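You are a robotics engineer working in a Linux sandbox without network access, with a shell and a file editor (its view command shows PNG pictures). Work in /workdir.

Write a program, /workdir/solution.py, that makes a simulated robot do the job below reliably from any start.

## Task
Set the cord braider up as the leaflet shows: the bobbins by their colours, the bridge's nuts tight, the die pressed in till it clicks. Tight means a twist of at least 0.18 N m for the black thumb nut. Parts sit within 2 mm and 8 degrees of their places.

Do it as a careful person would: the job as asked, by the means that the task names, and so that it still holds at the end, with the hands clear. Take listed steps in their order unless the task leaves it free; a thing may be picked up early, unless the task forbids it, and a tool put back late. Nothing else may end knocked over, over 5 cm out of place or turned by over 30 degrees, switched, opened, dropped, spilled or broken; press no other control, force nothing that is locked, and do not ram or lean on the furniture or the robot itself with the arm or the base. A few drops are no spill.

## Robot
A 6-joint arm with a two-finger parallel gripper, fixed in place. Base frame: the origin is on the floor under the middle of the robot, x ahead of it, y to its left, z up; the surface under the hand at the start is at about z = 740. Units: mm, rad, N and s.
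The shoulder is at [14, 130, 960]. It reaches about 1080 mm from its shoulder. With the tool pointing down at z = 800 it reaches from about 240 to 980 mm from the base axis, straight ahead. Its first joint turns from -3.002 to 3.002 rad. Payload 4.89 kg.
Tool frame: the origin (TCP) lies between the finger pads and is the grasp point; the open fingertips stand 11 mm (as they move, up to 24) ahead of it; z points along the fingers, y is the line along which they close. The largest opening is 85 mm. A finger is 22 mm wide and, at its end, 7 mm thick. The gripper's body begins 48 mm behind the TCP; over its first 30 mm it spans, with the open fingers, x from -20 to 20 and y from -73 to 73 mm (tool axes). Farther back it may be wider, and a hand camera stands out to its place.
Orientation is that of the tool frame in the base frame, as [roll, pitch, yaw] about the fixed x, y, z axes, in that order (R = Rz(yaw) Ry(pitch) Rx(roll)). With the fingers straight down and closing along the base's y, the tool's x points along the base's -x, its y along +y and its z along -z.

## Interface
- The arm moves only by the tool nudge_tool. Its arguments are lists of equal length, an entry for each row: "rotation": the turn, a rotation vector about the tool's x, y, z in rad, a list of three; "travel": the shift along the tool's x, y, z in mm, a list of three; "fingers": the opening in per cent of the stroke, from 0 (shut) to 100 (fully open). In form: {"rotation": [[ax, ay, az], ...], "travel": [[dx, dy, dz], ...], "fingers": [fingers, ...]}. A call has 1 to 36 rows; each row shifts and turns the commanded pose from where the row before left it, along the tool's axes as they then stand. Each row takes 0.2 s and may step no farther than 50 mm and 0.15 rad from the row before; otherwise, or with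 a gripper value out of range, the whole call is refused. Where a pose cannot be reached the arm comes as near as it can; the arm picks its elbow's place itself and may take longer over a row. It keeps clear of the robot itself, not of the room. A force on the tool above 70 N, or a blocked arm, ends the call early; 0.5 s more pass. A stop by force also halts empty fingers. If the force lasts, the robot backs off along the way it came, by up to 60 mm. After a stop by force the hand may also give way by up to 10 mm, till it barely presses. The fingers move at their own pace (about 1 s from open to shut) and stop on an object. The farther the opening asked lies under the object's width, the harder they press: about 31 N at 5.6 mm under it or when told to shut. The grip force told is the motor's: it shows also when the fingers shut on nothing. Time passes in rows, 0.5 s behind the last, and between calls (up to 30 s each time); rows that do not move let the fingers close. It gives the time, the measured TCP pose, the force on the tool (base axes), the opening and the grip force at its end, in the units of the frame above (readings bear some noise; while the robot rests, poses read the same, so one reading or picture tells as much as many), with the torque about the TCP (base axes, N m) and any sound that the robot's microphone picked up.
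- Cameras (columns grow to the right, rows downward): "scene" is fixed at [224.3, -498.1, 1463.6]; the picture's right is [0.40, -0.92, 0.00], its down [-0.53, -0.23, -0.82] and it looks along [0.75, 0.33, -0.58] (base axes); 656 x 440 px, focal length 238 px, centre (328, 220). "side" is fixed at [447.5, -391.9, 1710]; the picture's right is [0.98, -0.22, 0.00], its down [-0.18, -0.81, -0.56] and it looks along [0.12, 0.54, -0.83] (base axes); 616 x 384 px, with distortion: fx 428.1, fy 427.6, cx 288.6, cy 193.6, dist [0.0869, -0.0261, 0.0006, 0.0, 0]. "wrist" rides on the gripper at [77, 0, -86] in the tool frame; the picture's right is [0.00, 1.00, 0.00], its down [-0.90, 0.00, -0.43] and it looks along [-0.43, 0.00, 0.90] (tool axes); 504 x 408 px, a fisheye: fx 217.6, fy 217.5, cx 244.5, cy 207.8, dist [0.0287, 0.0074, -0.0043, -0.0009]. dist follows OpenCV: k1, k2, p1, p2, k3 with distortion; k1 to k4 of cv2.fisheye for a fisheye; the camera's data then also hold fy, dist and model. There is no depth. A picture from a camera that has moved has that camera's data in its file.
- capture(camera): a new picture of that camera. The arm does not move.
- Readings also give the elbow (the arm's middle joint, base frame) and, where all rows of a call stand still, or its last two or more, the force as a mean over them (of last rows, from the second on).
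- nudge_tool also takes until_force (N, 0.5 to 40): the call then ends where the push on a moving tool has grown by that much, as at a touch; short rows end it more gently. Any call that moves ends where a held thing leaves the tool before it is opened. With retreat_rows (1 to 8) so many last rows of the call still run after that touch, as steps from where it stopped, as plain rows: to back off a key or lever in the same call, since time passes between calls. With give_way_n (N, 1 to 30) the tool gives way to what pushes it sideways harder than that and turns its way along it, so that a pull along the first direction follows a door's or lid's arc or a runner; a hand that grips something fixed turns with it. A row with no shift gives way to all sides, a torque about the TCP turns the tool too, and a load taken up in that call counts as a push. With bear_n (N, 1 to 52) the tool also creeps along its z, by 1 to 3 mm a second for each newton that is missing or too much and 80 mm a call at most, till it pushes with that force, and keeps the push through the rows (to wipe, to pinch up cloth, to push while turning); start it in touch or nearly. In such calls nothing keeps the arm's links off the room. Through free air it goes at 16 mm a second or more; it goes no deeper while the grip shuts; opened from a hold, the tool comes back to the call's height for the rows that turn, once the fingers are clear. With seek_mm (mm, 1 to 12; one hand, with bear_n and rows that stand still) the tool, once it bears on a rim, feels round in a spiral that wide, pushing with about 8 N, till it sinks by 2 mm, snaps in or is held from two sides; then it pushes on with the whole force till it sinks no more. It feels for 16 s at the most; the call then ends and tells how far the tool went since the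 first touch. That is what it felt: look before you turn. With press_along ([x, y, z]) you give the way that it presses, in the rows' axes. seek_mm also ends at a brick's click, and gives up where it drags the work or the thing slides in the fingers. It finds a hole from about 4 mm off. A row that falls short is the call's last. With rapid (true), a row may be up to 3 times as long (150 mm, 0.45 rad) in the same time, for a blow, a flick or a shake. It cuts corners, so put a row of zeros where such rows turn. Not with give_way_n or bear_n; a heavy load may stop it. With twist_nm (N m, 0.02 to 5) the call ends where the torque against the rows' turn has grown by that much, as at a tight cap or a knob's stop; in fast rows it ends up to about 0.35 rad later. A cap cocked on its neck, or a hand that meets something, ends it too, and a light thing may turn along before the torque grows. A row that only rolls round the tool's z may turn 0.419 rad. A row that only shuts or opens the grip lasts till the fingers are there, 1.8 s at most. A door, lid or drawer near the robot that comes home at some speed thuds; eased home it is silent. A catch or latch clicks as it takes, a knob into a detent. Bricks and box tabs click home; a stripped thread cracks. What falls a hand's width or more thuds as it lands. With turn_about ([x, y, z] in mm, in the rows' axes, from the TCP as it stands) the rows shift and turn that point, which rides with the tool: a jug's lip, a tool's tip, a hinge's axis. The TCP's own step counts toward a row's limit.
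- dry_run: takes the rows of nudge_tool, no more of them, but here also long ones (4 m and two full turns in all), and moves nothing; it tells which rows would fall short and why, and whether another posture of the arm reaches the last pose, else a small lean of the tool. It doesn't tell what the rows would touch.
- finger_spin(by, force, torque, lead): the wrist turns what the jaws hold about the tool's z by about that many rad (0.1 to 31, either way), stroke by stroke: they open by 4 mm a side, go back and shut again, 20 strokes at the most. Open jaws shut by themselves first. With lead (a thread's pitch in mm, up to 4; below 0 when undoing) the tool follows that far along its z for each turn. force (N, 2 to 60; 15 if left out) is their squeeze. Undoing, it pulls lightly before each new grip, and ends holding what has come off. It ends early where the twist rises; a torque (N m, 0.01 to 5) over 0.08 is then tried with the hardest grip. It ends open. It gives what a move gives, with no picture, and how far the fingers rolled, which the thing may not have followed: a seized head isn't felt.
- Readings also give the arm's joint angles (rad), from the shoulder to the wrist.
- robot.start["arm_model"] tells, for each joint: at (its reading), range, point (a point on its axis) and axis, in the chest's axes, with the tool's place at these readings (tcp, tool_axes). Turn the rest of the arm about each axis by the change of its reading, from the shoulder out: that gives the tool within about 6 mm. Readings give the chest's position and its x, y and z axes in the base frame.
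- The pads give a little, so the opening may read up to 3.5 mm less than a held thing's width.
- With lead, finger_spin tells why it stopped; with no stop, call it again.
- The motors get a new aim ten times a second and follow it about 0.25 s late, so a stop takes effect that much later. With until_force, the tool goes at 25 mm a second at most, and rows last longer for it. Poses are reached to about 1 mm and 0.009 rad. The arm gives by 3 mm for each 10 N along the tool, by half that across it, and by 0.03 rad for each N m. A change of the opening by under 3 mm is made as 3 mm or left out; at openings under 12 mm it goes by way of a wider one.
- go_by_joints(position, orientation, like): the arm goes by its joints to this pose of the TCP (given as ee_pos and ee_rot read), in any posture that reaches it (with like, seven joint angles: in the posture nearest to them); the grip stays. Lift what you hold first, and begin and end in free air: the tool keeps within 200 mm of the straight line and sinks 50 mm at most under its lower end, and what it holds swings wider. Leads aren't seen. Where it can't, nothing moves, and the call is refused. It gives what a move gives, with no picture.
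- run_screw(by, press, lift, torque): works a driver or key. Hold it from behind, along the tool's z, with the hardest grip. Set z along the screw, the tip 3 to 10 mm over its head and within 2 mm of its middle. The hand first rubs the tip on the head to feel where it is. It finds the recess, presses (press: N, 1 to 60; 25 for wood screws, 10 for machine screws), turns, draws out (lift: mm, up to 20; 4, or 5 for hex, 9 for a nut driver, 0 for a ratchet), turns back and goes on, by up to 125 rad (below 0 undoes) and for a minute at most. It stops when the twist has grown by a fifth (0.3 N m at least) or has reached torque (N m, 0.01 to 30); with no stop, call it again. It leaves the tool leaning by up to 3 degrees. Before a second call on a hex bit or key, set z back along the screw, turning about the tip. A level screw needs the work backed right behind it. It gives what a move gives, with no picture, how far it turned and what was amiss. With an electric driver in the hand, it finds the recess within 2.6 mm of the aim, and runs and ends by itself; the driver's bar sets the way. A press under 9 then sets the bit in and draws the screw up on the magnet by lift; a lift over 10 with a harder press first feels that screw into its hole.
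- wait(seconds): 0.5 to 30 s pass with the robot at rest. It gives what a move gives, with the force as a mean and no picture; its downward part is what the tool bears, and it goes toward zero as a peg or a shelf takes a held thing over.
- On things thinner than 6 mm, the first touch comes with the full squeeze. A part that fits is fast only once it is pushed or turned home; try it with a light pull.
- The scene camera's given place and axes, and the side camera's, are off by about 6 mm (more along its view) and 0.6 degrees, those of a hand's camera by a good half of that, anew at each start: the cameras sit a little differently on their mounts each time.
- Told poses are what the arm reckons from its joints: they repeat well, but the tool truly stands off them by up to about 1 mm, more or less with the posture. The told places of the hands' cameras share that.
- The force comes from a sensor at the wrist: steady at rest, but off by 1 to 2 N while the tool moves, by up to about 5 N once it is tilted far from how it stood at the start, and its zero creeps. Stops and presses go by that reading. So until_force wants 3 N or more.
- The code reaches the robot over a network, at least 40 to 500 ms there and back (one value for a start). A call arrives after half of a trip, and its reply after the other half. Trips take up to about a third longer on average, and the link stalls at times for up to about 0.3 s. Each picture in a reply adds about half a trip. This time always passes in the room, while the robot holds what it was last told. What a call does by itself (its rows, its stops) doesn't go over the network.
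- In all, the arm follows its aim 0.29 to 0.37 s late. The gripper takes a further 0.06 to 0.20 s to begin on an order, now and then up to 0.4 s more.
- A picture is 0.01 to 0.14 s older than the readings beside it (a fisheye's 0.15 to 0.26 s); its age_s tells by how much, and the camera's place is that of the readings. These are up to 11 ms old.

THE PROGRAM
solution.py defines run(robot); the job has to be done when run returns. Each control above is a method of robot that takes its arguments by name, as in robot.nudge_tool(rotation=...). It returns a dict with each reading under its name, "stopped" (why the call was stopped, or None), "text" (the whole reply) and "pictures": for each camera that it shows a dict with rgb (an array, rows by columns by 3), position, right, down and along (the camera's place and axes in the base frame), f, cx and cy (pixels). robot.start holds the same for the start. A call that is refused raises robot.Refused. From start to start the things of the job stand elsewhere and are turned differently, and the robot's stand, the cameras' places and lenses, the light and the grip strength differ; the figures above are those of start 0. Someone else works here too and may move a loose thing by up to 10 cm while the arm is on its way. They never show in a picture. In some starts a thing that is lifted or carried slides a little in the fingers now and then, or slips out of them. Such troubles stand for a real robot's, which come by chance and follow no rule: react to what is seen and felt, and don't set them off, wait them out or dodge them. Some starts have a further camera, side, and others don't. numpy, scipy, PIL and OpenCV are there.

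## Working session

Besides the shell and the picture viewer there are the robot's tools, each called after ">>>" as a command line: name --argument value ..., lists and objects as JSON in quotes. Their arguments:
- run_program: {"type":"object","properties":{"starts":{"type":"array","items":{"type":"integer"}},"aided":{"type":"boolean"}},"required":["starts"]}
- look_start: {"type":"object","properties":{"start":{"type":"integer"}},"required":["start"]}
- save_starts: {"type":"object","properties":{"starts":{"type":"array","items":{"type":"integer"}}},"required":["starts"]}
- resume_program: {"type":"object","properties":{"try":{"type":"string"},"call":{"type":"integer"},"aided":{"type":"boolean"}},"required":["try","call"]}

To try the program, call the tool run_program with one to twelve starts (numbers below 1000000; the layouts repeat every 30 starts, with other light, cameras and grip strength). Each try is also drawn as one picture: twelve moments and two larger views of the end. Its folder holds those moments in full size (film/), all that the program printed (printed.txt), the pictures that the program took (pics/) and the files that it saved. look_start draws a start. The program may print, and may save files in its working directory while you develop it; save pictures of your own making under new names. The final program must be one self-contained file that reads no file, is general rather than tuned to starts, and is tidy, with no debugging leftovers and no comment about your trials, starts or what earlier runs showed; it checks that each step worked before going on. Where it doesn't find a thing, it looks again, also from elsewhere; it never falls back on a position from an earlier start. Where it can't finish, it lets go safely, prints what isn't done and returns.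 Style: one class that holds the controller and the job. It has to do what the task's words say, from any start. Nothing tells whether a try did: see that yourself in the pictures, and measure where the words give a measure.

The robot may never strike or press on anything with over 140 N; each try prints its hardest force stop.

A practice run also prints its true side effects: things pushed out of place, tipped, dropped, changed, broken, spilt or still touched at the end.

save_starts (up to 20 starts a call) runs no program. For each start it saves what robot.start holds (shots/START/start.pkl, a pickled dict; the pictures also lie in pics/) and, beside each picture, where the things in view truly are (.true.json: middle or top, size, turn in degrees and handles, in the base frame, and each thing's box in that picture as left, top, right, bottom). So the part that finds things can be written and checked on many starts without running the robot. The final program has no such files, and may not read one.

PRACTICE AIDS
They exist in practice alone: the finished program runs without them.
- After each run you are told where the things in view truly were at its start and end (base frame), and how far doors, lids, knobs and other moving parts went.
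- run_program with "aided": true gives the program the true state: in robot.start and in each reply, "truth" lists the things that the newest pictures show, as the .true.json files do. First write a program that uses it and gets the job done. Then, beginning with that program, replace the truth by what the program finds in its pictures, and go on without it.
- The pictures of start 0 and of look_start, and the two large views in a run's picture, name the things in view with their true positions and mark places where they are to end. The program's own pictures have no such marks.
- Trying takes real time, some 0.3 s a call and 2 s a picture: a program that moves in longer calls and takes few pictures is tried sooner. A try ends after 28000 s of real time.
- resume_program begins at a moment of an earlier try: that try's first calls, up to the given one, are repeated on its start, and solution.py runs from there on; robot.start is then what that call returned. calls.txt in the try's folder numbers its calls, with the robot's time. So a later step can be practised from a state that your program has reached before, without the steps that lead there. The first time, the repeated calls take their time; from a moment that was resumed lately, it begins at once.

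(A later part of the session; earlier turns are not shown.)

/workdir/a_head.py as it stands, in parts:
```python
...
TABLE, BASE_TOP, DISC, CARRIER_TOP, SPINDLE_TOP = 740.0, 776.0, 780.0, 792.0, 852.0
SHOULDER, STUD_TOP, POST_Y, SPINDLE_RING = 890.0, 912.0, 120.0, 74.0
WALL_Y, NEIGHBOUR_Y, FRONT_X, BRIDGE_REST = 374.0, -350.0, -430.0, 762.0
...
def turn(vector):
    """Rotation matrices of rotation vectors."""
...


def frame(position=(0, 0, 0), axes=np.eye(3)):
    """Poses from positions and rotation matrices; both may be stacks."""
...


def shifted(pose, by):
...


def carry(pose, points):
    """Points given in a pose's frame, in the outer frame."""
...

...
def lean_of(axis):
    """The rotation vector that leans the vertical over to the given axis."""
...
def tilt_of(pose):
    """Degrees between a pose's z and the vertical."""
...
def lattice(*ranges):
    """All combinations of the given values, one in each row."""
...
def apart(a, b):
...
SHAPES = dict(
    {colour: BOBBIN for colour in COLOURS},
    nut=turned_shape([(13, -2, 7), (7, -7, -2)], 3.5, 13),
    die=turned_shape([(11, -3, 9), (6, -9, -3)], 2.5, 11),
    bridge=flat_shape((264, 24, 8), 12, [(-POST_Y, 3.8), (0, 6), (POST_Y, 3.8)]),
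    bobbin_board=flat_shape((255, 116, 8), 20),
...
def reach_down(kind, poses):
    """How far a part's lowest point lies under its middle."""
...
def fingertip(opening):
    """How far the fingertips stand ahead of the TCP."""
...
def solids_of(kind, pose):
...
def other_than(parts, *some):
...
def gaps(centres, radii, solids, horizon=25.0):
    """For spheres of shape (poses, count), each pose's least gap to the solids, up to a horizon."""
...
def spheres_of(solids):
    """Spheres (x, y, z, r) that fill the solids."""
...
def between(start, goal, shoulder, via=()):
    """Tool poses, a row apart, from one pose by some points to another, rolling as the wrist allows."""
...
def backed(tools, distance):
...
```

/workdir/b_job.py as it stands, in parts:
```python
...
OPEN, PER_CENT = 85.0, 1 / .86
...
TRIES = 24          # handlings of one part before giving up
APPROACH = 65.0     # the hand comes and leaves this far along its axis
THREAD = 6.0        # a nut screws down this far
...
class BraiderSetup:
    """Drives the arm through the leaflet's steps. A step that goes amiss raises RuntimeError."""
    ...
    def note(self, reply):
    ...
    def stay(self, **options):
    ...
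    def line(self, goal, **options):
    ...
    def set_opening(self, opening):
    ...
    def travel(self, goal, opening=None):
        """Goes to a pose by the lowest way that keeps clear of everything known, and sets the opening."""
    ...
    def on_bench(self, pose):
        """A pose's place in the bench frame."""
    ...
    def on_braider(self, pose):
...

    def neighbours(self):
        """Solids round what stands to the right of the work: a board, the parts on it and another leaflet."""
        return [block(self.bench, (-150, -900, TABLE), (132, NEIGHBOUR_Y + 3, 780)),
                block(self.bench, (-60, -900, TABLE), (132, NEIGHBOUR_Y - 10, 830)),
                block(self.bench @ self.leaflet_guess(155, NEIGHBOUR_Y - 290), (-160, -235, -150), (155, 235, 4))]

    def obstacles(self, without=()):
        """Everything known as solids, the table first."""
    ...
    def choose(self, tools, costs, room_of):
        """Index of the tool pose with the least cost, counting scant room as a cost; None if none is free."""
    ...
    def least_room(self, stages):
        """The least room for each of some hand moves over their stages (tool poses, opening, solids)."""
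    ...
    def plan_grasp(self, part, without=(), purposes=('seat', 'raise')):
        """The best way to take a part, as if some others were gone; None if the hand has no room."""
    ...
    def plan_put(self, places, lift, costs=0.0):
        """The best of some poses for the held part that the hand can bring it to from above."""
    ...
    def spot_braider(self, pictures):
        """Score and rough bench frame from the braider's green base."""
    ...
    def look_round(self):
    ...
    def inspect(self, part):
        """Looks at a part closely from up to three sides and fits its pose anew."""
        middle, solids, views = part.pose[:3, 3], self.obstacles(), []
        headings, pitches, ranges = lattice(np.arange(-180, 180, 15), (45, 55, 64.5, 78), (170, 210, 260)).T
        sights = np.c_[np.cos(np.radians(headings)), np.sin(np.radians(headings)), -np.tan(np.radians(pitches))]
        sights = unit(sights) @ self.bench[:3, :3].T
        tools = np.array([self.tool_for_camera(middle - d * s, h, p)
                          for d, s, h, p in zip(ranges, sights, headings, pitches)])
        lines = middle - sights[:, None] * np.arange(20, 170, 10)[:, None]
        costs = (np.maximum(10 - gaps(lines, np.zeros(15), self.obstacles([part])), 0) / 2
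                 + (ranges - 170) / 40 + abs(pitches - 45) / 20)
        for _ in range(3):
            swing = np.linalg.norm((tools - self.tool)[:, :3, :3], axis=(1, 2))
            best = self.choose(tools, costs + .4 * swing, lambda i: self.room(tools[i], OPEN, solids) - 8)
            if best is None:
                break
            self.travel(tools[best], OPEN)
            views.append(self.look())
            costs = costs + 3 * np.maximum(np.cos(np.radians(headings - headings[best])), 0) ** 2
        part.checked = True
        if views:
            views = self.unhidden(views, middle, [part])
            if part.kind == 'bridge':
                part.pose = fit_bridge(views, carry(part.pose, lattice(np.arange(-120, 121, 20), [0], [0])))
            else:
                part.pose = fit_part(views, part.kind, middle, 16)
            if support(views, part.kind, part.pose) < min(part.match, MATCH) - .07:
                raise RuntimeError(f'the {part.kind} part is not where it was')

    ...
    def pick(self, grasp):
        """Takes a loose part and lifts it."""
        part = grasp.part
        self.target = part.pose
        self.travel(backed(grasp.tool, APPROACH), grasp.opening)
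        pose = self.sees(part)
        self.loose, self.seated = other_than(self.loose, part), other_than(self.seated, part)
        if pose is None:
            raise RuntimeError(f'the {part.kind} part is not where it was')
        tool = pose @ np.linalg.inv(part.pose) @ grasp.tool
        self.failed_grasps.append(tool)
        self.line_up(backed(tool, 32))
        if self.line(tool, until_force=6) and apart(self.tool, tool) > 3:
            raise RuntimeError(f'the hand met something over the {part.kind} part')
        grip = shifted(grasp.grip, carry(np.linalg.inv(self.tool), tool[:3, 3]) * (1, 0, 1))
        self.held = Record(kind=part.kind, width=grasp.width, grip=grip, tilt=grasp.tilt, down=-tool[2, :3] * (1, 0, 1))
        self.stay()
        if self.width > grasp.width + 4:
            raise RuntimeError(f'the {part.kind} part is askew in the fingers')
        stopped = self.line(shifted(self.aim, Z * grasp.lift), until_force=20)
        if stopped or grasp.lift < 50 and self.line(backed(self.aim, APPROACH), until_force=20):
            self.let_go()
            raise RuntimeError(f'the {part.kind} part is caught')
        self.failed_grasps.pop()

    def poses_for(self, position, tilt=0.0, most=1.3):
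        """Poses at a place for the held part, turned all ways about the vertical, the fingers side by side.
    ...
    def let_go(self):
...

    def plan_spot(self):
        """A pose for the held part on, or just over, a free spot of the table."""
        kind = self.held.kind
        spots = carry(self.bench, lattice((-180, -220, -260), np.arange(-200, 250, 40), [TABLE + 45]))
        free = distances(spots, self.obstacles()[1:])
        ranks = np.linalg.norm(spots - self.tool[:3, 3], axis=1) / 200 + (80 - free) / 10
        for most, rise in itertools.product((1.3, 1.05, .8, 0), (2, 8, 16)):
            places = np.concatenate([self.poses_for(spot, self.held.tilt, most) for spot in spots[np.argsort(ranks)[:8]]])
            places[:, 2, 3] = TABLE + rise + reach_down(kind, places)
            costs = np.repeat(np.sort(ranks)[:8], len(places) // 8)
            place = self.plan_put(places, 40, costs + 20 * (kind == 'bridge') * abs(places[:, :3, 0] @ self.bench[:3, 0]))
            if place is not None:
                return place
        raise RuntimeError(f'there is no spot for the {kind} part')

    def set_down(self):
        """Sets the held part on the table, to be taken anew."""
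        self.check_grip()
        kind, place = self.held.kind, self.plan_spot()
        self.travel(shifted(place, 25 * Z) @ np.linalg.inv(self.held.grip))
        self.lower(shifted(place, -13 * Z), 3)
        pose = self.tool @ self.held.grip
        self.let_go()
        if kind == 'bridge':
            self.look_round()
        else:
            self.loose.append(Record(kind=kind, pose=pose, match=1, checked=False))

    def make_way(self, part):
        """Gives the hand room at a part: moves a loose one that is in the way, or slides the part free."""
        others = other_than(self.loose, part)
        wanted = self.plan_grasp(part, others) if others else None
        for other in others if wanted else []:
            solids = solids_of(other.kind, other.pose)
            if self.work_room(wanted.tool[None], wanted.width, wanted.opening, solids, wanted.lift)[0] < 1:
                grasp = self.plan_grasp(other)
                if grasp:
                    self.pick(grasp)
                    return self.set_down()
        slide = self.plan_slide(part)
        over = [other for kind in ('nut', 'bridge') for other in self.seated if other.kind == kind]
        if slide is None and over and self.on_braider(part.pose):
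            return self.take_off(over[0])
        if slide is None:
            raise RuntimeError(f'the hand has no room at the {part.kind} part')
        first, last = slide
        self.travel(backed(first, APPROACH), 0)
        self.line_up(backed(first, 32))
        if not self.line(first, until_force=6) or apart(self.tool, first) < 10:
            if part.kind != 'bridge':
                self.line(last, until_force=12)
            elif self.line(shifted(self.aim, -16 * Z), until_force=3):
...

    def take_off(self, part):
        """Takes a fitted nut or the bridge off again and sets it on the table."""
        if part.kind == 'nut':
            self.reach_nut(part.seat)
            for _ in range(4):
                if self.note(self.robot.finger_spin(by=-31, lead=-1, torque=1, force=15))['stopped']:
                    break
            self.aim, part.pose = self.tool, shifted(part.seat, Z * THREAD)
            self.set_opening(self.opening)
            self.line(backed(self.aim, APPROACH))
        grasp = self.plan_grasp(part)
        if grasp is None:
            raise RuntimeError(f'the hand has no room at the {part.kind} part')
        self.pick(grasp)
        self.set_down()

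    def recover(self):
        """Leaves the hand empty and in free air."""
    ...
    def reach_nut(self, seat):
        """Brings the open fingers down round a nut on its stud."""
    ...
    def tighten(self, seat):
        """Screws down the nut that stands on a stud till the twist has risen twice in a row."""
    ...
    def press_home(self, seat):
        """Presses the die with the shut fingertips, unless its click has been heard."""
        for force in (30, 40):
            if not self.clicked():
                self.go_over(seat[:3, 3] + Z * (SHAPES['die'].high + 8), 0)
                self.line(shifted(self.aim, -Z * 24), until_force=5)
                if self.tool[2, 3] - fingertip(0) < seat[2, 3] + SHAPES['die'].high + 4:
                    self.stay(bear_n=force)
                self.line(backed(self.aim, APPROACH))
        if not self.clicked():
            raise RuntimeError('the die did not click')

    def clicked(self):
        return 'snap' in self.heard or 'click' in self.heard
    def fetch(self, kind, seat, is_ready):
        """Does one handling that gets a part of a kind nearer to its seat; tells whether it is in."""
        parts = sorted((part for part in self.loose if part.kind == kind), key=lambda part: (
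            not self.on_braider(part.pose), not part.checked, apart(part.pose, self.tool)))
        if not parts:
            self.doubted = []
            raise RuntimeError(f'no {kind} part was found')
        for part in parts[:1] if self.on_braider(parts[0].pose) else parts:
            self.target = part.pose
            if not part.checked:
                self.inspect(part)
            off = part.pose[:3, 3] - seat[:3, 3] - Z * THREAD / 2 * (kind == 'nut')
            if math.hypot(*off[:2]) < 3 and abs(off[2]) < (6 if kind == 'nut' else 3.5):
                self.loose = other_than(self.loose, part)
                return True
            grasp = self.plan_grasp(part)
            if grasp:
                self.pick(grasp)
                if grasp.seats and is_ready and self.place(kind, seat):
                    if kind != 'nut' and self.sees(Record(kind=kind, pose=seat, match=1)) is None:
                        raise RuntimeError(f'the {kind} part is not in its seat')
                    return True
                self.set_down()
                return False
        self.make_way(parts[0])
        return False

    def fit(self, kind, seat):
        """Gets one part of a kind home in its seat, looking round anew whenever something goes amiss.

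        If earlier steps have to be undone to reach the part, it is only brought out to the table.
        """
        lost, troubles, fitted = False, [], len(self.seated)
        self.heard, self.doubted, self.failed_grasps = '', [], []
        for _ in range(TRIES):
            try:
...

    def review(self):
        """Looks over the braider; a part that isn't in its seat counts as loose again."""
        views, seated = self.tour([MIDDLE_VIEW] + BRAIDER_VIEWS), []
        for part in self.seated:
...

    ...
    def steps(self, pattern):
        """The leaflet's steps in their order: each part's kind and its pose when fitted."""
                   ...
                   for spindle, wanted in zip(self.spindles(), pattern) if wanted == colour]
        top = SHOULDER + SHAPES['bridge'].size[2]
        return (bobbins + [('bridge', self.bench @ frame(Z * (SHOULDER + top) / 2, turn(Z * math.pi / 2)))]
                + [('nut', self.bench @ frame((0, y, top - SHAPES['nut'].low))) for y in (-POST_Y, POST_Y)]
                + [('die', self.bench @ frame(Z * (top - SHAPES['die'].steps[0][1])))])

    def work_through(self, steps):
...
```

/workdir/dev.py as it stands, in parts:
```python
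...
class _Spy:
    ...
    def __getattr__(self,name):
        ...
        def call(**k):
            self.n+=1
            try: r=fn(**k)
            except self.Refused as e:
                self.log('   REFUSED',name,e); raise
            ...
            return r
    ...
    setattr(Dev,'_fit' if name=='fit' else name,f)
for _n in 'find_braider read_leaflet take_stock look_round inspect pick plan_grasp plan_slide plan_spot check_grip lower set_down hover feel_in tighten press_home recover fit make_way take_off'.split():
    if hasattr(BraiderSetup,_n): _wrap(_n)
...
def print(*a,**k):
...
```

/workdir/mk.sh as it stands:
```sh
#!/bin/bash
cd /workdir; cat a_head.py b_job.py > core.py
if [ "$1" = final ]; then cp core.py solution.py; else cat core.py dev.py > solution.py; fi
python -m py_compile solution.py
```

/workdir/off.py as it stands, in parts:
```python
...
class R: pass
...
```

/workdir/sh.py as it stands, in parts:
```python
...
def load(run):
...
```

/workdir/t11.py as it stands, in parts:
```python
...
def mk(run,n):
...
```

```bash
cd /workdir; python - <<'E'
def rep(s,a,b,n=1):
    assert s.count(a)>=1,a
    return s.replace(a,b,n)
b=open('b_job.py').read()
i=b.index("    def plan_spot(self):"); k=b.index("    def set_down(self):")
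b=b[:i]+'''    def table_places(self, rise, most_lean=0.0):
        """Poses for the held part at a rise over the free table before the braider, and what each costs."""
        kind = self.held.kind
        spots = carry(self.bench, lattice((-180, -220, -260), np.arange(-200, 250, 40), [0]))
        places = np.concatenate([self.poses_for(spot, self.held.tilt, most_lean) for spot in spots])
        places[:, 2, 3] = TABLE + rise + reach_down(kind, places)
        body = spheres_of(solids_of(kind, np.eye(4)))[:, :3]
        free = gaps(carry(places, body[::1 + len(body) // 15]), np.zeros(1), self.obstacles()[1:], 80.0)
        costs = np.linalg.norm((places - self.tool)[:, :3, 3], axis=1) / 200 + (80 - free) / 10
        return places[free > 20], costs[free > 20]

    def plan_spot(self):
        """A pose for the held part on, or just over, a free spot of the table."""
        for most_lean, rise in itertools.product((1.3, 1.05, .8, 0), (2, 8, 16)):
            places, costs = self.table_places(rise, most_lean)
            place = self.plan_put(places, 40, costs)
            if place is not None:
                return place
        raise RuntimeError(f'there is no spot for the {self.held.kind} part')

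'''+b[k:]
b=rep(b,'''    def make_way(self, part):''','''    def lay_over(self):
        """Lays the bridge, held near one end, on its other side.

        It is stood on its far end, past upright, and swung down, so that it pivots between the pads.
        """
        grip, (places, costs) = self.held.grip, self.table_places(0)
        pads = carry(np.linalg.inv(grip), Z * (fingertip(self.held.width) - 7))
        end, side = -np.sign(pads[0]), -np.sign(grip[2, 2])
        upturned = places[:, 2, 2] * side < 0
        foot = frame((end * 132, 0, -side * SHAPES['bridge'].low))
        stages = np.array([places[upturned] @ foot @ frame(axes=turn(-Y * end * side * slope)) @ np.linalg.inv(foot)
                           for slope in np.radians(np.linspace(65, 2, 8))])
        tools, arcs = stages[0] @ np.linalg.inv(grip), carry(stages, pads[None])[:, :, 0]
        uprights = turn(-lean_of(-tools[:, :3, 2])) @ tools[:, :3, :3]
        lasts, solids = backed(frame(arcs[-1], uprights), fingertip(self.held.width) - 7), self.obstacles()
        best = self.choose(tools, costs[upturned], lambda i: self.least_room(
            [(tools[i], OPEN, solids), (shifted(lasts[i], 3 * Z), OPEN / 2, solids)]))
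        if best is None:
            raise RuntimeError('there is no room to turn the bridge over')
        self.travel(shifted(tools[best], 20 * Z))
        self.line(shifted(tools[best], -10 * Z), until_force=3)
        offsets = np.linspace(tools[best, :3, 3] - arcs[0, best], lasts[best, :3, 3] - arcs[-1, best], len(arcs))
        self.follow(between(self.aim, lasts[best], self.shoulder, (arcs[:, best] + offsets)[1:-1]), until_force=15)
        self.let_go()
        self.look_round()

    def make_way(self, part):''')
b=rep(b,'''        over = [other for kind in ('nut', 'bridge') for other in self.seated if other.kind == kind]
        if slide is None and over and self.on_braider(part.pose):
            return self.take_off(over[0])
''','''        if slide is None and self.on_braider(part.pose) and self.fitted_on_top():
            return self.take_off(self.fitted_on_top()[0])
''')
b=rep(b,'''        others = other_than(self.loose, part)
''','''        others, self.target = other_than(self.loose, part), part.pose
''')
b=rep(b,'''    def take_off(self, part):
        """Takes a fitted nut or the bridge off again and sets it on the table."""
''','''    def fitted_on_top(self):
        """The parts that are fitted over the bobbins, in the order in which they come off."""
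        return [part for kind in ('die', 'nut', 'bridge') for part in self.seated if part.kind == kind]

    def take_off(self, part, to_turn=False):
        """Takes a fitted part off again and sets it on the table, the bridge on its other side if so told."""
''')
b=rep(b,'''        grasp = self.plan_grasp(part)
        if grasp is None:
            raise RuntimeError(f'the hand has no room at the {part.kind} part')
        self.pick(grasp)
        self.set_down()
''','''        grasp = self.plan_grasp(part, purposes=['turn' if to_turn else 'seat'])
        if grasp is None:
            raise RuntimeError(f'the hand has no room at the {part.kind} part')
        self.pick(grasp)
        if to_turn and part.kind == 'bridge':
            self.lay_over()
        else:
            self.set_down()
''')
b=rep(b,'''            self.target = part.pose
            if not part.checked:''','''            if not part.checked:''')
b=rep(b,'''        middle, solids, views = part.pose[:3, 3], self.obstacles(), []
''','''        middle, solids, views, self.target = part.pose[:3, 3], self.obstacles(), [], part.pose
''')
b=rep(b,'''                self.line(shifted(self.aim, -Z * 24), until_force=5)
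                if self.tool[2, 3] - fingertip(0) < seat[2, 3] + SHAPES['die'].high + 4:
                    self.stay(bear_n=force)
                self.line(backed(self.aim, APPROACH))
        if not self.clicked():
            raise RuntimeError('the die did not click')
''','''                self.line(shifted(self.aim, -Z * 24), until_force=5)
                is_in = abs(self.tool[2, 3] - fingertip(0) - seat[2, 3] - SHAPES['die'].high) < 4
                if is_in:
                    self.stay(bear_n=force)
                self.line(backed(self.aim, APPROACH))
                if not is_in:
                    raise RuntimeError('the die is not in its hole')
''')
i=b.index("    def fit(self, kind, seat):"); k=b.index("    def review(self):")
b=b[:i]+'''    def persist(self, handling, failure):
        """Repeats a handling till it tells that it is through, looking round anew when something goes amiss."""
        lost, troubles, self.doubted, self.failed_grasps = False, [], [], []
        for _ in range(TRIES):
            try:
                if lost:
                    self.recover()
                    self.look_round()
                if handling():
                    return
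                lost, troubles = False, []
            except (RuntimeError, self.robot.Refused) as trouble:
                lost, troubles = True, troubles[-5:] + [str(trouble)]
                self.doubted.append(self.target)
                if troubles.count(str(trouble)) == 6:
                    break
                print('Trying again:', trouble)
        raise RuntimeError(failure)

    def fit(self, kind, seat):
        """Gets one part of a kind home; if earlier steps are undone to reach it, only out to the table."""
        fitted, self.heard = len(self.seated), ''

        def handling():
            is_ready = len(self.seated) == fitted
            if not is_ready and not any(part.kind == kind and self.on_braider(part.pose) for part in self.loose):
                return True
            if not self.fetch(kind, seat, is_ready):
                return False
            if kind == 'nut':
                self.tighten(seat)
            if kind == 'die':
                self.press_home(seat)
            self.seated.append(Record(kind=kind, pose=seat, seat=seat, match=1))
            return True

        self.persist(handling, f'the {kind} part could not be fitted')
        if kind == 'die' and len(self.seated) > fitted and not self.clicked():
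            self.turn_bridge()

    def turn_bridge(self):
        """Undoes the last steps and turns the bridge over: its sides look alike, but the die clicks from one."""
        def handling():
            for part in self.fitted_on_top()[:1]:
                self.take_off(part, to_turn=True)
            return not self.fitted_on_top()

        print('The die does not click; turning the bridge over.')
        self.persist(handling, 'the die did not click, and the bridge could not be turned over')

'''+b[k:]
open('b_job.py','w').write(b)
d=open('dev.py').read()
d=rep(d,"take_off'.split()","take_off lay_over turn_bridge'.split()")
d=rep(d,"            self.n+=1\n","            self.n+=1\n            if self.n>CAP: raise KeyError('cap')\n")
d=rep(d,"SEED=0","SEED=0\nCAP=750")
open('dev.py','w').write(d)
E
./mk.sh; cat > t25.py <<'E'
from t11 import *
import time
def sh(j,t): return f'{j.on_bench(t).round(1)} T{tilt_of(t):.0f}'
for r in ('026_start49','026_start58','026_start32','026_start39','032_start48','032_start43','032_start30'):
    d=load(r); n=[s for s in d['shots'] if len(s['seated'])==9][0]['n']
    d,s,j=mk(r,n); p=j.seated[-1]; j.loose=[Record(kind=k,pose=j.bench@frame(q)) for k,q in (('nut',(-220,-120,747)),('nut',(-220,120,747)),('die',(-220,0,749)))]
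    t=time.time(); g=j.plan_grasp(p,purposes=['turn']); print(r,g and sh(j,g.tool),time.time()-t)
    if not g: continue
    j.seated=other_than(j.seated,p); j.held=Record(kind='bridge',width=g.width,grip=g.grip,tilt=g.tilt); j.tool=j.aim=shifted(g.tool,g.lift*Z)
    def follow(path,**o):
        print('   ',o,len(path),sh(j,path[-1]),'bridge',sh(j,path[-1]@g.grip),'low',((path[-1]@g.grip)[2,3]-reach_down('bridge',path[-1]@g.grip)).round(1)) if len(path) else 0
        if len(path): j.aim=j.tool=path[-1]
    j.follow=follow; j.let_go=j.look_round=lambda:0
    try: j.lay_over()
    except RuntimeError as e: print('   ',e)
    print('   ',time.time()-t)
E
OMP_NUM_THREADS=1 python t25.py
```

```text
026_start49 [  0.  -97.3 903.3] T125 0.036701202392578125Traceback (most recent call last):
  File "/workdir/t25.py", line 14, in <module>
    try: j.lay_over()
         ~~~~~~~~~~^^
  File "/workdir/core.py", line 1448, in lay_over
    grip, (places, costs) = self.held.grip, self.table_places(0)
                                            ~~~~~~~~~~~~~~~~~^^^
  File "/workdir/core.py", line 1417, in table_places
    free = gaps(carry(places, body[::1 + len(body) // 15]), np.zeros(1), self.obstacles()[1:], 80.0)
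  File "/workdir/core.py", line 629, in gaps
    gap = np.sqrt((np.maximum(out, 0) ** 2).sum(0)) + np.minimum(out.max(0), 0) - radii[near]
                                                                                  ~~~~~^^^^^^
IndexError: boolean index did not match indexed array along axis 0; size of axis is 1 but size of corresponding boolean axis is 15
```

```bash
cd /workdir; python - <<'E'
b=open('b_job.py').read()
b=b.replace('''        body = spheres_of(solids_of(kind, np.eye(4)))[:, :3]
        free = gaps(carry(places, body[::1 + len(body) // 15]), np.zeros(1), self.obstacles()[1:], 80.0)
''','''        body = spheres_of(solids_of(kind, np.eye(4)))
        body = body[::1 + len(body) // 15]
        free = gaps(carry(places, body[:, :3]), body[:, 3], self.obstacles()[1:], 80.0)
''').replace("places[free > 20], costs[free > 20]","places[free > 15], costs[free > 15]")
open('b_job.py','w').write(b)
E
./mk.sh; OMP_NUM_THREADS=1 python t25.py; for i in 0 2 5; do OMP_NUM_THREADS=1 python t23.py $i; done
```

```text
026_start49 [  0.  -97.3 903.3] T125 0.02682185173034668
    {} 28 [-244.9 -226.2  965.6] T120 bridge [-220.  -269.1  881.3] T115 low 760.0
    {'until_force': 3} 1 [-244.9 -226.2  935.6] T120 bridge [-220.  -269.1  851.3] T115 low 730.0
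    {'until_force': 15} 8 [-301.7 -127.9  768.6] T180 bridge [-325.8  -86.2  683.5] T55 low 573.1
    0.2558760643005371
026_start58 [  0.  -97.3 903.3] T125 0.028231382369995117
    {} 28 [-244.9 -226.2  965.6] T120 bridge [-220.1 -269.1  881.3] T115 low 760.0
    {'until_force': 3} 1 [-244.9 -226.2  935.6] T120 bridge [-220.1 -269.1  851.3] T115 low 730.0
    {'until_force': 15} 8 [-301.7 -127.9  768.6] T180 bridge [-325.8  -86.2  683.5] T55 low 573.1
    0.2359943389892578
026_start32 [ -0.  -97.3 903.3] T125 0.0316624641418457
    {} 29 [-242.6 -224.8  965.6] T120 bridge [-214.2 -265.4  881.3] T115 low 760.0
    {'until_force': 3} 1 [-242.6 -224.8  935.6] T120 bridge [-214.2 -265.4  851.3] T115 low 730.0
    {'until_force': 15} 8 [-307.8 -131.8  768.6] T180 bridge [-335.5  -92.3  683.5] T55 low 573.1
    0.32651400566101074
026_start39 [ -0.  -97.3 903.3] T125 0.025947093963623047
    {} 28 [-244.9 -226.2  965.6] T120 bridge [-220.1 -269.1  881.3] T115 low 760.0
    {'until_force': 3} 1 [-244.9 -226.2  935.6] T120 bridge [-220.1 -269.1  851.3] T115 low 730.0
    {'until_force': 15} 8 [-301.7 -127.9  768.6] T180 bridge [-325.8  -86.1  683.5] T55 low 573.1
    0.23052668571472168
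032_start48 [  0.  -97.3 903.3] T125 0.02953934669494629
    {} 29 [-242.7 -224.8  965.6] T120 bridge [-214.2 -265.4  881.3] T115 low 760.0
    {'until_force': 3} 1 [-242.7 -224.8  935.6] T120 bridge [-214.2 -265.4  851.3] T115 low 730.0
    {'until_force': 15} 8 [-307.8 -131.7  768.6] T180 bridge [-335.4  -92.3  683.5] T55 low 573.1
    0.3792247772216797
032_start43 [ -0.  -97.3 903.3] T125 0.02204275131225586
    {} 23 [-240.6  223.2  965.6] T120 bridge [-208.7  261.2  881.3] T115 low 760.0
    {'until_force': 3} 1 [-240.6  223.2  935.6] T120 bridge [-208.7  261.2  851.3] T115 low 730.0
    {'until_force': 15} 8 [-313.5  136.1  768.6] T180 bridge [-344.4   99.2  683.5] T55 low 573.1
    0.1702251434326172
032_start30 [  0.  -97.3 903.3] T125 0.04026293754577637
    {} 29 [-240.5 -223.2  965.6] T120 bridge [-208.6 -261.1  881.3] T115 low 760.0
    {'until_force': 3} 1 [-240.5 -223.2  935.6] T120 bridge [-208.6 -261.1  851.3] T115 low 730.0
    {'until_force': 15} 8 [-313.6 -136.2  768.6] T180 bridge [-344.6  -99.3  683.5] T55 low 573.1
    0.23212337493896484
032_start44 [  8.5 -41.9 792.3] T89 0.18780922889709473
  -> [  7.6 -28.5 813.4] T147 8 19 48 144.7095636823417 [13.43 21.08  0.  ] [1.77]
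  spot [-220.   -40.   759.6] T48 tool [-232.9  -25.4  775.3] T129 1.5573465824127197
  rows 15 990.0 1.6478352546691895
032_start50 [-42.9 -32.3 849.7] T26 0.42089104652404785
  -> [-52.  -99.4 862.2] T150 24 35 0 87.31129572423549 [67.11 -0.   15.52] [11.29]
  spot [-220.    0.  752.] T0 tool [-220.   -67.1  767.5] T163 0.8050680160522461
  rows 6 923.3054923272673 0.8213813304901123
032_start34 [-16.    5.4 791.9] T93 0.8135221004486084
  -> [-13.    8.1 811.3] T170 22 28 50.0 50 [-19.49  -3.44   1.27] [2.66]
  spot [-220.    -0.   752.4] T50 tool [-216.9  -11.3  768.4] T135 1.8327512741088867
  rows 14 910.0 1.8780572414398193
```

```bash
cd /workdir; sed -n '679,683p' runs/033_start47/calls.txt; python res.py 033_start47 257
```

```text
679 1504.9 s nudge_tool
680 1506.1 s nudge_tool
681 1507.2 s nudge_tool
682 1509.4 s nudge_tool
683 1513.6 s nudge_tool
Traceback (most recent call last):
  File "/workdir/res.py", line 7, in <module>
    first=[q for q in d['shots'] if 'find_braider' in q['tag']]; s1=[q for q in d['shots'] if len(q['loose'])==12][0]
                                                                    ~~~~~~~~~~~~~~~~~~~~~~~~~~~~~~~~~~~~~~~~~~~~~~^^^
IndexError: list index out of range
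```

>>> resume_program --try "033_start47" --call 681 --aided true

```text
start 47: the program ran to its end; ended at 1514 s after 4 calls; force stops 1, the hardest at 87 N; side effects: none; picture: runs/035_start47/film.png
truly, at the start (base frame, mm): scarlet bobbin middle [301.0, 783.0, 776.0], turned -143.0 degrees; ivory bobbin middle [194.0, 783.0, 776.0], turned 63.0 degrees; navy bobbin middle [354.0, 906.0, 776.0], turned 153.0 degrees; lemon bobbin middle [367.0, 760.0, 768.0], turned 4.0 degrees; ivory bobbin middle [397.0, 836.0, 776.0], turned 39.0 degrees; scarlet bobbin middle [256.0, 896.0, 755.0], turned -128.0 degrees; lemon bobbin middle [207.0, 859.0, 768.0], turned -150.0 degrees; navy bobbin middle [205.0, 717.0, 776.0], turned 74.0 degrees; die bridge middle [591.0, 495.0, 762.0], turned 45.0 degrees; black thumb nut middle [446.0, 441.0, 747.0], turned 3.0 degrees; black thumb nut middle [619.0, 404.0, 751.0], turned -37.0 degrees; braiding die middle [708.0, 469.0, 749.0], turned 116.0 degrees
truly, at the end (base frame, mm): scarlet bobbin middle [386.0, 603.0, 820.0], turned -142.0 degrees; ivory bobbin middle [523.0, 660.0, 820.0], turned 65.0 degrees; navy bobbin middle [483.0, 700.0, 820.0], turned 144.0 degrees; lemon bobbin middle [426.0, 563.0, 820.0], turned -72.0 degrees; ivory bobbin middle [386.0, 660.0, 820.0], turned 22.0 degrees; scarlet bobbin middle [523.0, 603.0, 820.0], turned 15.0 degrees; lemon bobbin middle [427.0, 700.0, 820.0], turned -113.0 degrees; navy bobbin middle [483.0, 563.0, 820.0], turned -86.0 degrees; die bridge middle [455.0, 631.0, 894.0], turned 135.0 degrees; black thumb nut middle [540.0, 547.0, 905.0], turned -31.0 degrees; black thumb nut middle [370.0, 716.0, 905.0], turned -58.0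 degrees; braiding die middle [455.0, 631.0, 900.0], turned 121.0 degrees; braider leaflet middle [635.0, 813.0, 873.0], turned -44.0 degrees; bridge board middle [610.0, 476.0, 749.0], turned -45.0 degrees; bobbin board middle [283.0, 799.0, 751.0], turned -45.0 degrees
Stopped: the arm stopped on its way (None). Not fitted: scarlet, scarlet, ivory, ivory, navy, navy, lemon, lemon, bridge, nut, nut, die.
calls 4 time 1514.1
```

```bash
cd /workdir; cut -c1-260 runs/035_start47/log.txt; sed -i "s/s1=\[q for q in d\['shots'\] if len(q\['loose'\])==12\]\[0\]/s1=max(d['shots'],key=lambda q:len(q['loose']))/" res.py; python res.py 033_start47 257 && ls -la solution.py
```

```text
[1 1510s]      . nudge_ 10 100.0  pos [131.9 735.9 980.6] F [ 2.9 -0.6  2.3] Tz 0.01 w 85.2 g 0.0 q6 1.454 stopped in row 10: the force on the tool passed its limit at 87 N (the readings are from after the stop); the commanded pose is now the measured one  
[4 1514s]      . nudge_ 9 100.0  pos [ 418.3  600.9 1025.4] F [1.1 0.1 1.1] Tz 0.03 w 85.2 g 0.0 q6 0.101   
[4 1514s]  find_braider RAISED the arm stopped on its way (None) 
[4 1514s]  recover -> None   cpu0
-rw-r--r-- 1 agent agent 4034582 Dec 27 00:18 solution.py
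```

>>> resume_program --try "033_start47" --call 681 --aided true

```text
start 47: the program ran to its end; ended at 2429 s after 322 calls; force stops 0; side effects: none; picture: runs/036_start47/film.png
truly, at the start (base frame, mm): scarlet bobbin middle [301.0, 783.0, 776.0], turned -143.0 degrees; ivory bobbin middle [194.0, 783.0, 776.0], turned 63.0 degrees; navy bobbin middle [354.0, 906.0, 776.0], turned 153.0 degrees; lemon bobbin middle [367.0, 760.0, 768.0], turned 4.0 degrees; ivory bobbin middle [397.0, 836.0, 776.0], turned 39.0 degrees; scarlet bobbin middle [256.0, 896.0, 755.0], turned -128.0 degrees; lemon bobbin middle [207.0, 859.0, 768.0], turned -150.0 degrees; navy bobbin middle [205.0, 717.0, 776.0], turned 74.0 degrees; die bridge middle [591.0, 495.0, 762.0], turned 45.0 degrees; black thumb nut middle [446.0, 441.0, 747.0], turned 3.0 degrees; black thumb nut middle [619.0, 404.0, 751.0], turned -37.0 degrees; braiding die middle [708.0, 469.0, 749.0], turned 116.0 degrees
truly, at the end (base frame, mm): scarlet bobbin middle [386.0, 603.0, 820.0], turned -142.0 degrees; ivory bobbin middle [523.0, 660.0, 820.0], turned 65.0 degrees; navy bobbin middle [483.0, 700.0, 820.0], turned 144.0 degrees; lemon bobbin middle [426.0, 563.0, 820.0], turned -72.0 degrees; ivory bobbin middle [386.0, 660.0, 820.0], turned 22.0 degrees; scarlet bobbin middle [523.0, 603.0, 820.0], turned 15.0 degrees; lemon bobbin middle [427.0, 700.0, 820.0], turned -113.0 degrees; navy bobbin middle [483.0, 563.0, 820.0], turned -86.0 degrees; die bridge middle [455.0, 631.0, 894.0], turned 135.0 degrees; black thumb nut middle [540.0, 547.0, 910.0], turned -125.0 degrees; black thumb nut middle [214.0, 561.0, 747.0], turned 109.0 degrees; braiding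 die middle [298.0, 478.0, 749.0], turned 126.0 degrees; bridge board middle [610.0, 476.0, 749.0], turned -45.0 degrees; brass bush middle [642.0, 281.0, 754.0], turned -45.0 degrees; pinion spindle middle [720.0, 359.0, 775.0], turned -45.0 degrees; brass bush middle [681.0, 243.0, 754.0], turned -45.0 degrees
The die does not click; turning the bridge over.
Trying again: the nut part is caught
Trying again: the hand has no room at the bridge part
Trying again: the hand has no room at the bridge part
Trying again: the hand has no room at the bridge part
Trying again: the hand has no room at the bridge part
Trying again: the hand has no room at the bridge part
olution.py", line 1855, in f
    r=base(self,*a,**k); x=''
  File "solution.py", line 1704, in fit
    self.turn_bridge()
    ~~~~~~~~~~~~~~~~^^
  File "solution.py", line 1855, in f
    r=base(self,*a,**k); x=''
  File "solution.py", line 1714, in turn_bridge
    self.persist(handling, 'the die did not click, and the bridge could not be turned over')
    ~~~~~~~~~~~~^^^^^^^^^^^^^^^^^^^^^^^^^^^^^^^^^^^^^^^^^^^^^^^^^^^^^^^^^^^^^^^^^^^^^^^^^^^^
  File "solution.py", line 1683, in persist
    raise RuntimeError(failure)
RuntimeError: the die did not click, and the bridge could not be turned over

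calls 322 time 2428.4
```

```bash
cd /workdir; grep -E 'finger|HEARD|RAISED|>>|sees' runs/036_start47/log.txt | head -30| cut -c1-260; grep -B9 -m1 'is caught' runs/036_start47/log.txt | cut -c1-200
```

```text
[25 1546s]  >> fit (die, [  0.   0. 901.]T0)
[46 1580s]    >> take_off ({kind=die pose=[  0.   0. 901.]T0})
[50 1585s]      sees die True 0.64 [-0.05 -0.62 -0.25] ERR[-0.23 -0.02  0.75] T0/0
[55 1594s]     >> set_down ()
[61 1602s]    >> take_off ({kind=nut pose=[   0. -120.  905.]T0})
[67 1674s]      . finger 0  {'by': -31, 'lead': -1, 'torque': 1, 'force': 15} pos [539.6 546.7 934.3] F [1.2 0.  0.2] Tz 0.05 w 38.4 g 0.0 q6 -2.648   {'fingers rolled': -13.963, 'strokes': 5}
[68 1738s]      . finger 0  {'by': -31, 'lead': -1, 'torque': 1, 'force': 15} pos [539.2 546.9 936.8] F [ 1.  -0.3  0.3] Tz 0.04 w 38.4 g 0.1 q6 -2.642   {'fingers rolled': -12.566, 'strokes': 5}
[69 1770s]      . finger 0  {'by': -31, 'lead': -1, 'torque': 1, 'force': 15} pos [539.2 548.  940.6] F [ 1.3 -0.1  1.3] Tz 0.03 w 0.0 g 31.3 q6 0.508 the grip shut on nothing  {'fingers rolled': -3.142, 'strokes': 2}
[74 1776s]      sees nut True 0.54 [ 0.34  0.77 -0.14] ERR[-0.01  0.49  0.86] T0/0
[80 1784s]     pick RAISED the nut part is caught 
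[80 1784s]    take_off RAISED the nut part is caught 
[117 1847s]    >> take_off ({kind=nut pose=[ -0. 120. 905.]T0})
[123 1934s]      . finger 0  {'by': -31, 'lead': -1, 'torque': 1, 'force': 15} pos [369.8 716.6 933.1] F [0.2 0.  0. ] Tz 0.03 w 37.9 g 0.0 q6 -2.665   {'fingers rolled': -15.359, 'strokes': 6}
[124 1998s]      . finger 0  {'by': -31, 'lead': -1, 'torque': 1, 'force': 15} pos [369.2 716.7 935.4] F [1.7 0.4 0.2] Tz 0.04 w 37.9 g 0.0 q6 -2.653   {'fingers rolled': -12.566, 'strokes': 5}
[125 2060s]      . finger 0  {'by': -31, 'lead': -1, 'torque': 1, 'force': 15} pos [368.5 716.8 942.7] F [ 0.9 -0.4  0.1] Tz 0.02 w 25.2 g 39.1 q6 -2.653 it has come off its thread and is still held  {'fingers rolled': -12.566, 'strokes': 5}
[130 2067s]      sees nut True 0.49 [-0.02 -0.75 -0.22] ERR[-0.02 -0.27 -0.22] T0/0
[135 2075s]     >> set_down ()
[141 2084s]    >> take_off ({kind=bridge pose=[  0.   0. 894.]T0})
[141 2084s]    take_off RAISED the hand has no room at the bridge part 
[178 2147s]    >> take_off ({kind=bridge pose=[  0.   0. 894.]T0})
[178 2147s]    take_off RAISED the hand has no room at the bridge part 
[214 2217s]    >> take_off ({kind=bridge pose=[  0.   0. 894.]T0})
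[214 2217s]    take_off RAISED the hand has no room at the bridge part 
[250 2287s]    >> take_off ({kind=bridge pose=[  0.   0. 894.]T0})
[250 2287s]    take_off RAISED the hand has no room at the bridge part 
[286 2357s]    >> take_off ({kind=bridge pose=[  0.   0. 894.]T0})
[286 2357s]    take_off RAISED the hand has no room at the bridge part 
[322 2428s]    >> take_off ({kind=bridge pose=[  0.   0. 894.]T0})
[322 2428s]    take_off RAISED the hand has no room at the bridge part 
[322 2428s]   turn_bridge RAISED the die did not click, and the bridge could not be turned over 
[71 1772s]     plan_grasp -> {tool=[   0.  -120.   931.2]T180 lift=50 width=26 tilt=0.00 seats=True} ERR[-0.35 -0.28  1.  ] T0/0  cpu0
[72 1774s]      . nudge_ 7 43.02325581395349  pos [539.1 547.2 997.4] F [0.9 0.5 0.3] Tz 0.03 w 36.8 g 0.1 q6 1.452   
[74 1776s]      sees nut True 0.54 [ 0.34  0.77 -0.14] ERR[-0.01  0.49  0.86] T0/0
[75 1777s]      . nudge_ 1 43.02325581395349  pos [540.  547.5 962.9] F [ 1.  -0.3  0.3] Tz 0.04 w 36.8 g 0.1 q6 1.447   
[76 1779s]      . nudge_ 1 43.02325581395349 {'until_force': 6} pos [540.  547.6 930.9] F [ 1.5 -0.2  1. ] Tz 0.04 w 36.8 g 0.1 q6 1.447   
[77 1780s]      . nudge_ 1 0.0  pos [539.5 546.9 931. ] F [-1.2 -3.   0.9] Tz 0.03 w 25.6 g 38.6 q6 1.449   
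[78 1782s]      . nudge_ 2 0.0 {'until_force': 20} pos [539.5 546.9 931.2] F [-0.2 -1.7  0.2] Tz 0.02 w 25.6 g 38.7 q6 1.449 stopped in row 1: the force on the tool changed by as much as was asked; th
[79 1783s]      . nudge_ 1 43.02325581395349  pos [540.7 547.5 931.3] F [0.9 0.5 0.1] Tz 0.05 w 36.4 g 0.1 q6 1.449   
[80 1784s]      . nudge_ 2 43.02325581395349  pos [540.5 547.6 996.4] F [ 1.3 -0.8  0.5] Tz 0.01 w 36.4 g 0.0 q6 1.449   
[80 1784s]     pick RAISED the nut part is caught 
```

```bash
cd /workdir; python - <<'E'
def rep(s,a,b,n=1):
    assert s.count(a)>=1,a
    return s.replace(a,b,n)
b=open('b_job.py').read()
i=b.index("    def fitted_on_top(self):"); k=b.index("        grasp = self.plan_grasp(part, purposes")
b=b[:i]+'''    def fitted_on_top(self):
        """The parts that sit over the bobbins, in the order in which they come off."""
        return [part for kind in ('die', 'nut', 'bridge') for part in self.seated + self.loose
                if part.kind == kind and part.pose[2, 3] > SHOULDER and self.on_braider(part.pose)]

    def take_off(self, part, to_turn=False):
        """Takes a fitted part off again and sets it on the table, the bridge on its other side if so told."""
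        if part.kind == 'nut':
            seat = min(self.nut_seats(), key=lambda seat: apart(seat, part.pose))
            for _ in range(6 * (apart(seat, part.pose) < THREAD + 5)):
                self.reach_nut(seat)
                stopped = self.note(self.robot.finger_spin(by=-31, lead=-1, torque=1, force=15))['stopped']
                self.aim = self.tool
                self.set_opening(self.opening)
                if 'come off' in (stopped or ''):
                    part.pose = shifted(seat, Z * THREAD)
                    break
            self.line(backed(self.aim, APPROACH))
'''+b[k:]
b=rep(b,'''        if slide is None and self.on_braider(part.pose) and self.fitted_on_top():
            return self.take_off(self.fitted_on_top()[0])
''','''        over = other_than(self.fitted_on_top(), part)
        if slide is None and over and self.on_braider(part.pose):
            return self.take_off(over[0])
''')
b=rep(b,'''    def neighbours(self):''','''    def nut_seats(self):
        return [self.bench @ frame((0, y, BRIDGE_TOP - SHAPES['nut'].low)) for y in (-POST_Y, POST_Y)]

    def neighbours(self):''')
b=rep(b,'''        top = SHOULDER + SHAPES['bridge'].size[2]
        return (bobbins + [('bridge', self.bench @ frame(Z * (SHOULDER + top) / 2, turn(Z * math.pi / 2)))]
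                + [('nut', self.bench @ frame((0, y, top - SHAPES['nut'].low))) for y in (-POST_Y, POST_Y)]
                + [('die', self.bench @ frame(Z * (top - SHAPES['die'].steps[0][1])))])
''','''        bridge = self.bench @ frame(Z * (SHOULDER + BRIDGE_TOP) / 2, turn(Z * math.pi / 2))
        die = self.bench @ frame(Z * (BRIDGE_TOP - SHAPES['die'].steps[0][1]))
        return [*bobbins, ('bridge', bridge), *(('nut', seat) for seat in self.nut_seats()), ('die', die)]
''')
open('b_job.py','w').write(b)
a=open('a_head.py').read()
a=rep(a,"SHOULDER, STUD_TOP, POST_Y, SPINDLE_RING = 890.0, 912.0, 120.0, 74.0","SHOULDER, BRIDGE_TOP, STUD_TOP, POST_Y, SPINDLE_RING = 890.0, 898.0, 912.0, 120.0, 74.0")
open('a_head.py','w').write(a)
E
./mk.sh; cat off.py; ls shots | wc -l; cat > t26.py <<'E'
from core import *
import pickle,glob,json,off
for f in sorted(glob.glob('shots/*/start.pkl'),key=lambda f:int(f.split('/')[1])):
    r=off.R(); r.start=pickle.load(open(f,'rb')); j=BraiderSetup(r)
    print(f.split('/')[1],end=': ')
    for n,p in r.start['pictures'].items():
        s,b=j.spot_braider([p]); print(n[:2],round(s,2),b[:2,3].round().astype(int),end=' ')
    print()
E
OMP_NUM_THREADS=1 python t26.py; python res.py 033_start47 257 && ls -la solution.py
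```

```text
from core import *
import pickle, cal, vis, time, sys
np.set_printoptions(suppress=True,precision=2,linewidth=200)
C2=pickle.load(open('calib2.pkl','rb'))
KIND={'scarlet bobbin':'scarlet','ivory bobbin':'ivory','navy bobbin':'navy','lemon bobbin':'lemon','black thumb nut':'nut','braiding die':'die','die bridge':'bridge'}
class R: pass
def job(s):
    r=R(); r.start=pickle.load(open(f'shots/{s}/start.pkl','rb')); j=BraiderSetup(r)
    d=pickle.load(open(cal.surveys()[s],'rb')); disc,j.mount=C2[s]; j.bench=shifted(disc,-Z*disc[2,3]); vs=[]
    for c in d['views']:
        v=make_view(c); v.pose=v.told@j.mount; v.tool=frame(c['ee_pos'],Rotation.from_euler('xyz',c['ee_rot']).as_matrix()); mask_hand(v,v.tool,85); vs.append(v)
    j.views=[vs[i] for i in (3,2,1,0,4,5,6,7)]; j.take_cast(); j.tour=lambda st:[]
    j.truth=[(KIND.get(t['name'],t['name']),np.array(t['centre']),t['tilt'],t['yaw']) for t in d['truth']]
    return j
def loc(j,p): return carry(np.linalg.inv(j.bench),p)
30
0: sc 0.63 [715 140] wr 0.43 [710 125] si 0.76 [725 130] 
1: sc 0.71 [415 590] wr 0.65 [420 595] si 0.65 [415 590] 
2: sc 0.72 [ 670 -480] wr 0.59 [ 665 -505] si 0.71 [ 660 -485] 
3: sc 0.7 [455 630] wr 0.79 [450 625] si 0.65 [450 620] 
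4: sc 0.66 [395 565] wr 0.7 [385 560] si 0.73 [385 560] 
5: sc 0.57 [315 655] wr 0.75 [310 625] si 0.63 [315 655] 
6: sc 0.59 [710 220] wr 0.47 [715 225] si 0.71 [720 230] 
7: sc 0.71 [495 525] wr 0.55 [485 520] si 0.75 [490 520] 
8: sc 0.6 [800 180] wr 0.64 [765 170] si 0.69 [770 175] 
9: sc 0.55 [825 195] wr 0.41 [795 175] si 0.75 [810 165] 
10: sc 0.68 [705 115] wr 0.7 [720 120] si 0.66 [720 125] 
11: sc 0.58 [480 585] wr 0.57 [475 595] si 0.69 [490 600] 
12: sc 0.69 [415 595] wr 0.57 [420 595] si 0.68 [420 620] 
13: sc 0.63 [715 225] wr 0.74 [710 225] si 0.69 [725 235] 
14: sc 0.7 [ 595 -490] wr 0.72 [ 595 -495] si 0.74 [ 595 -505] 
15: sc 0.49 [380 600] wr 0.65 [390 640] si 0.64 [385 630] 
16: sc 0.7 [775  80] wr 0.41 [760  70] si 0.78 [770  70] 
17: sc 0.69 [460 630] wr 0.54 [455 625] si 0.7 [455 640] 
18: sc 0.71 [420 605] wr 0.72 [425 595] si 0.7 [420 600] 
19: sc 0.63 [815  80] wr 0.26 [765 295] si 0.59 [825  70] 
20: sc 0.67 [730 290] wr 0.56 [715 275] si 0.65 [715 275] 
21: sc 0.65 [705 110] wr 0.79 [715 125] si 0.69 [720 125] 
22: sc 0.48 [535 620] wr 0.39 [525 625] si 0.63 [520 630] 
23: sc 0.65 [640  70] wr 0.76 [665  75] si 0.74 [675  75] 
24: sc 0.44 [385 695] wr 0.64 [385 705] si 0.66 [385 695] 
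25: sc 0.67 [460 565] wr 0.62 [455 560] si 0.72 [455 565] 
26: sc 0.66 [710 115] wr 0.57 [715 125] si 0.77 [720 125] 
27: sc 0.56 [320 635] wr 0.71 [315 625] si 0.64 [320 635] 
28: sc 0.54 [830 190] wr 0.57 [810 170] si 0.75 [815 175] 
29: sc 0.73 [310 640] wr 0.69 [315 625] si 0.73 [320 625] 
-rw-r--r-- 1 agent agent 4034960 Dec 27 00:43 solution.py
```

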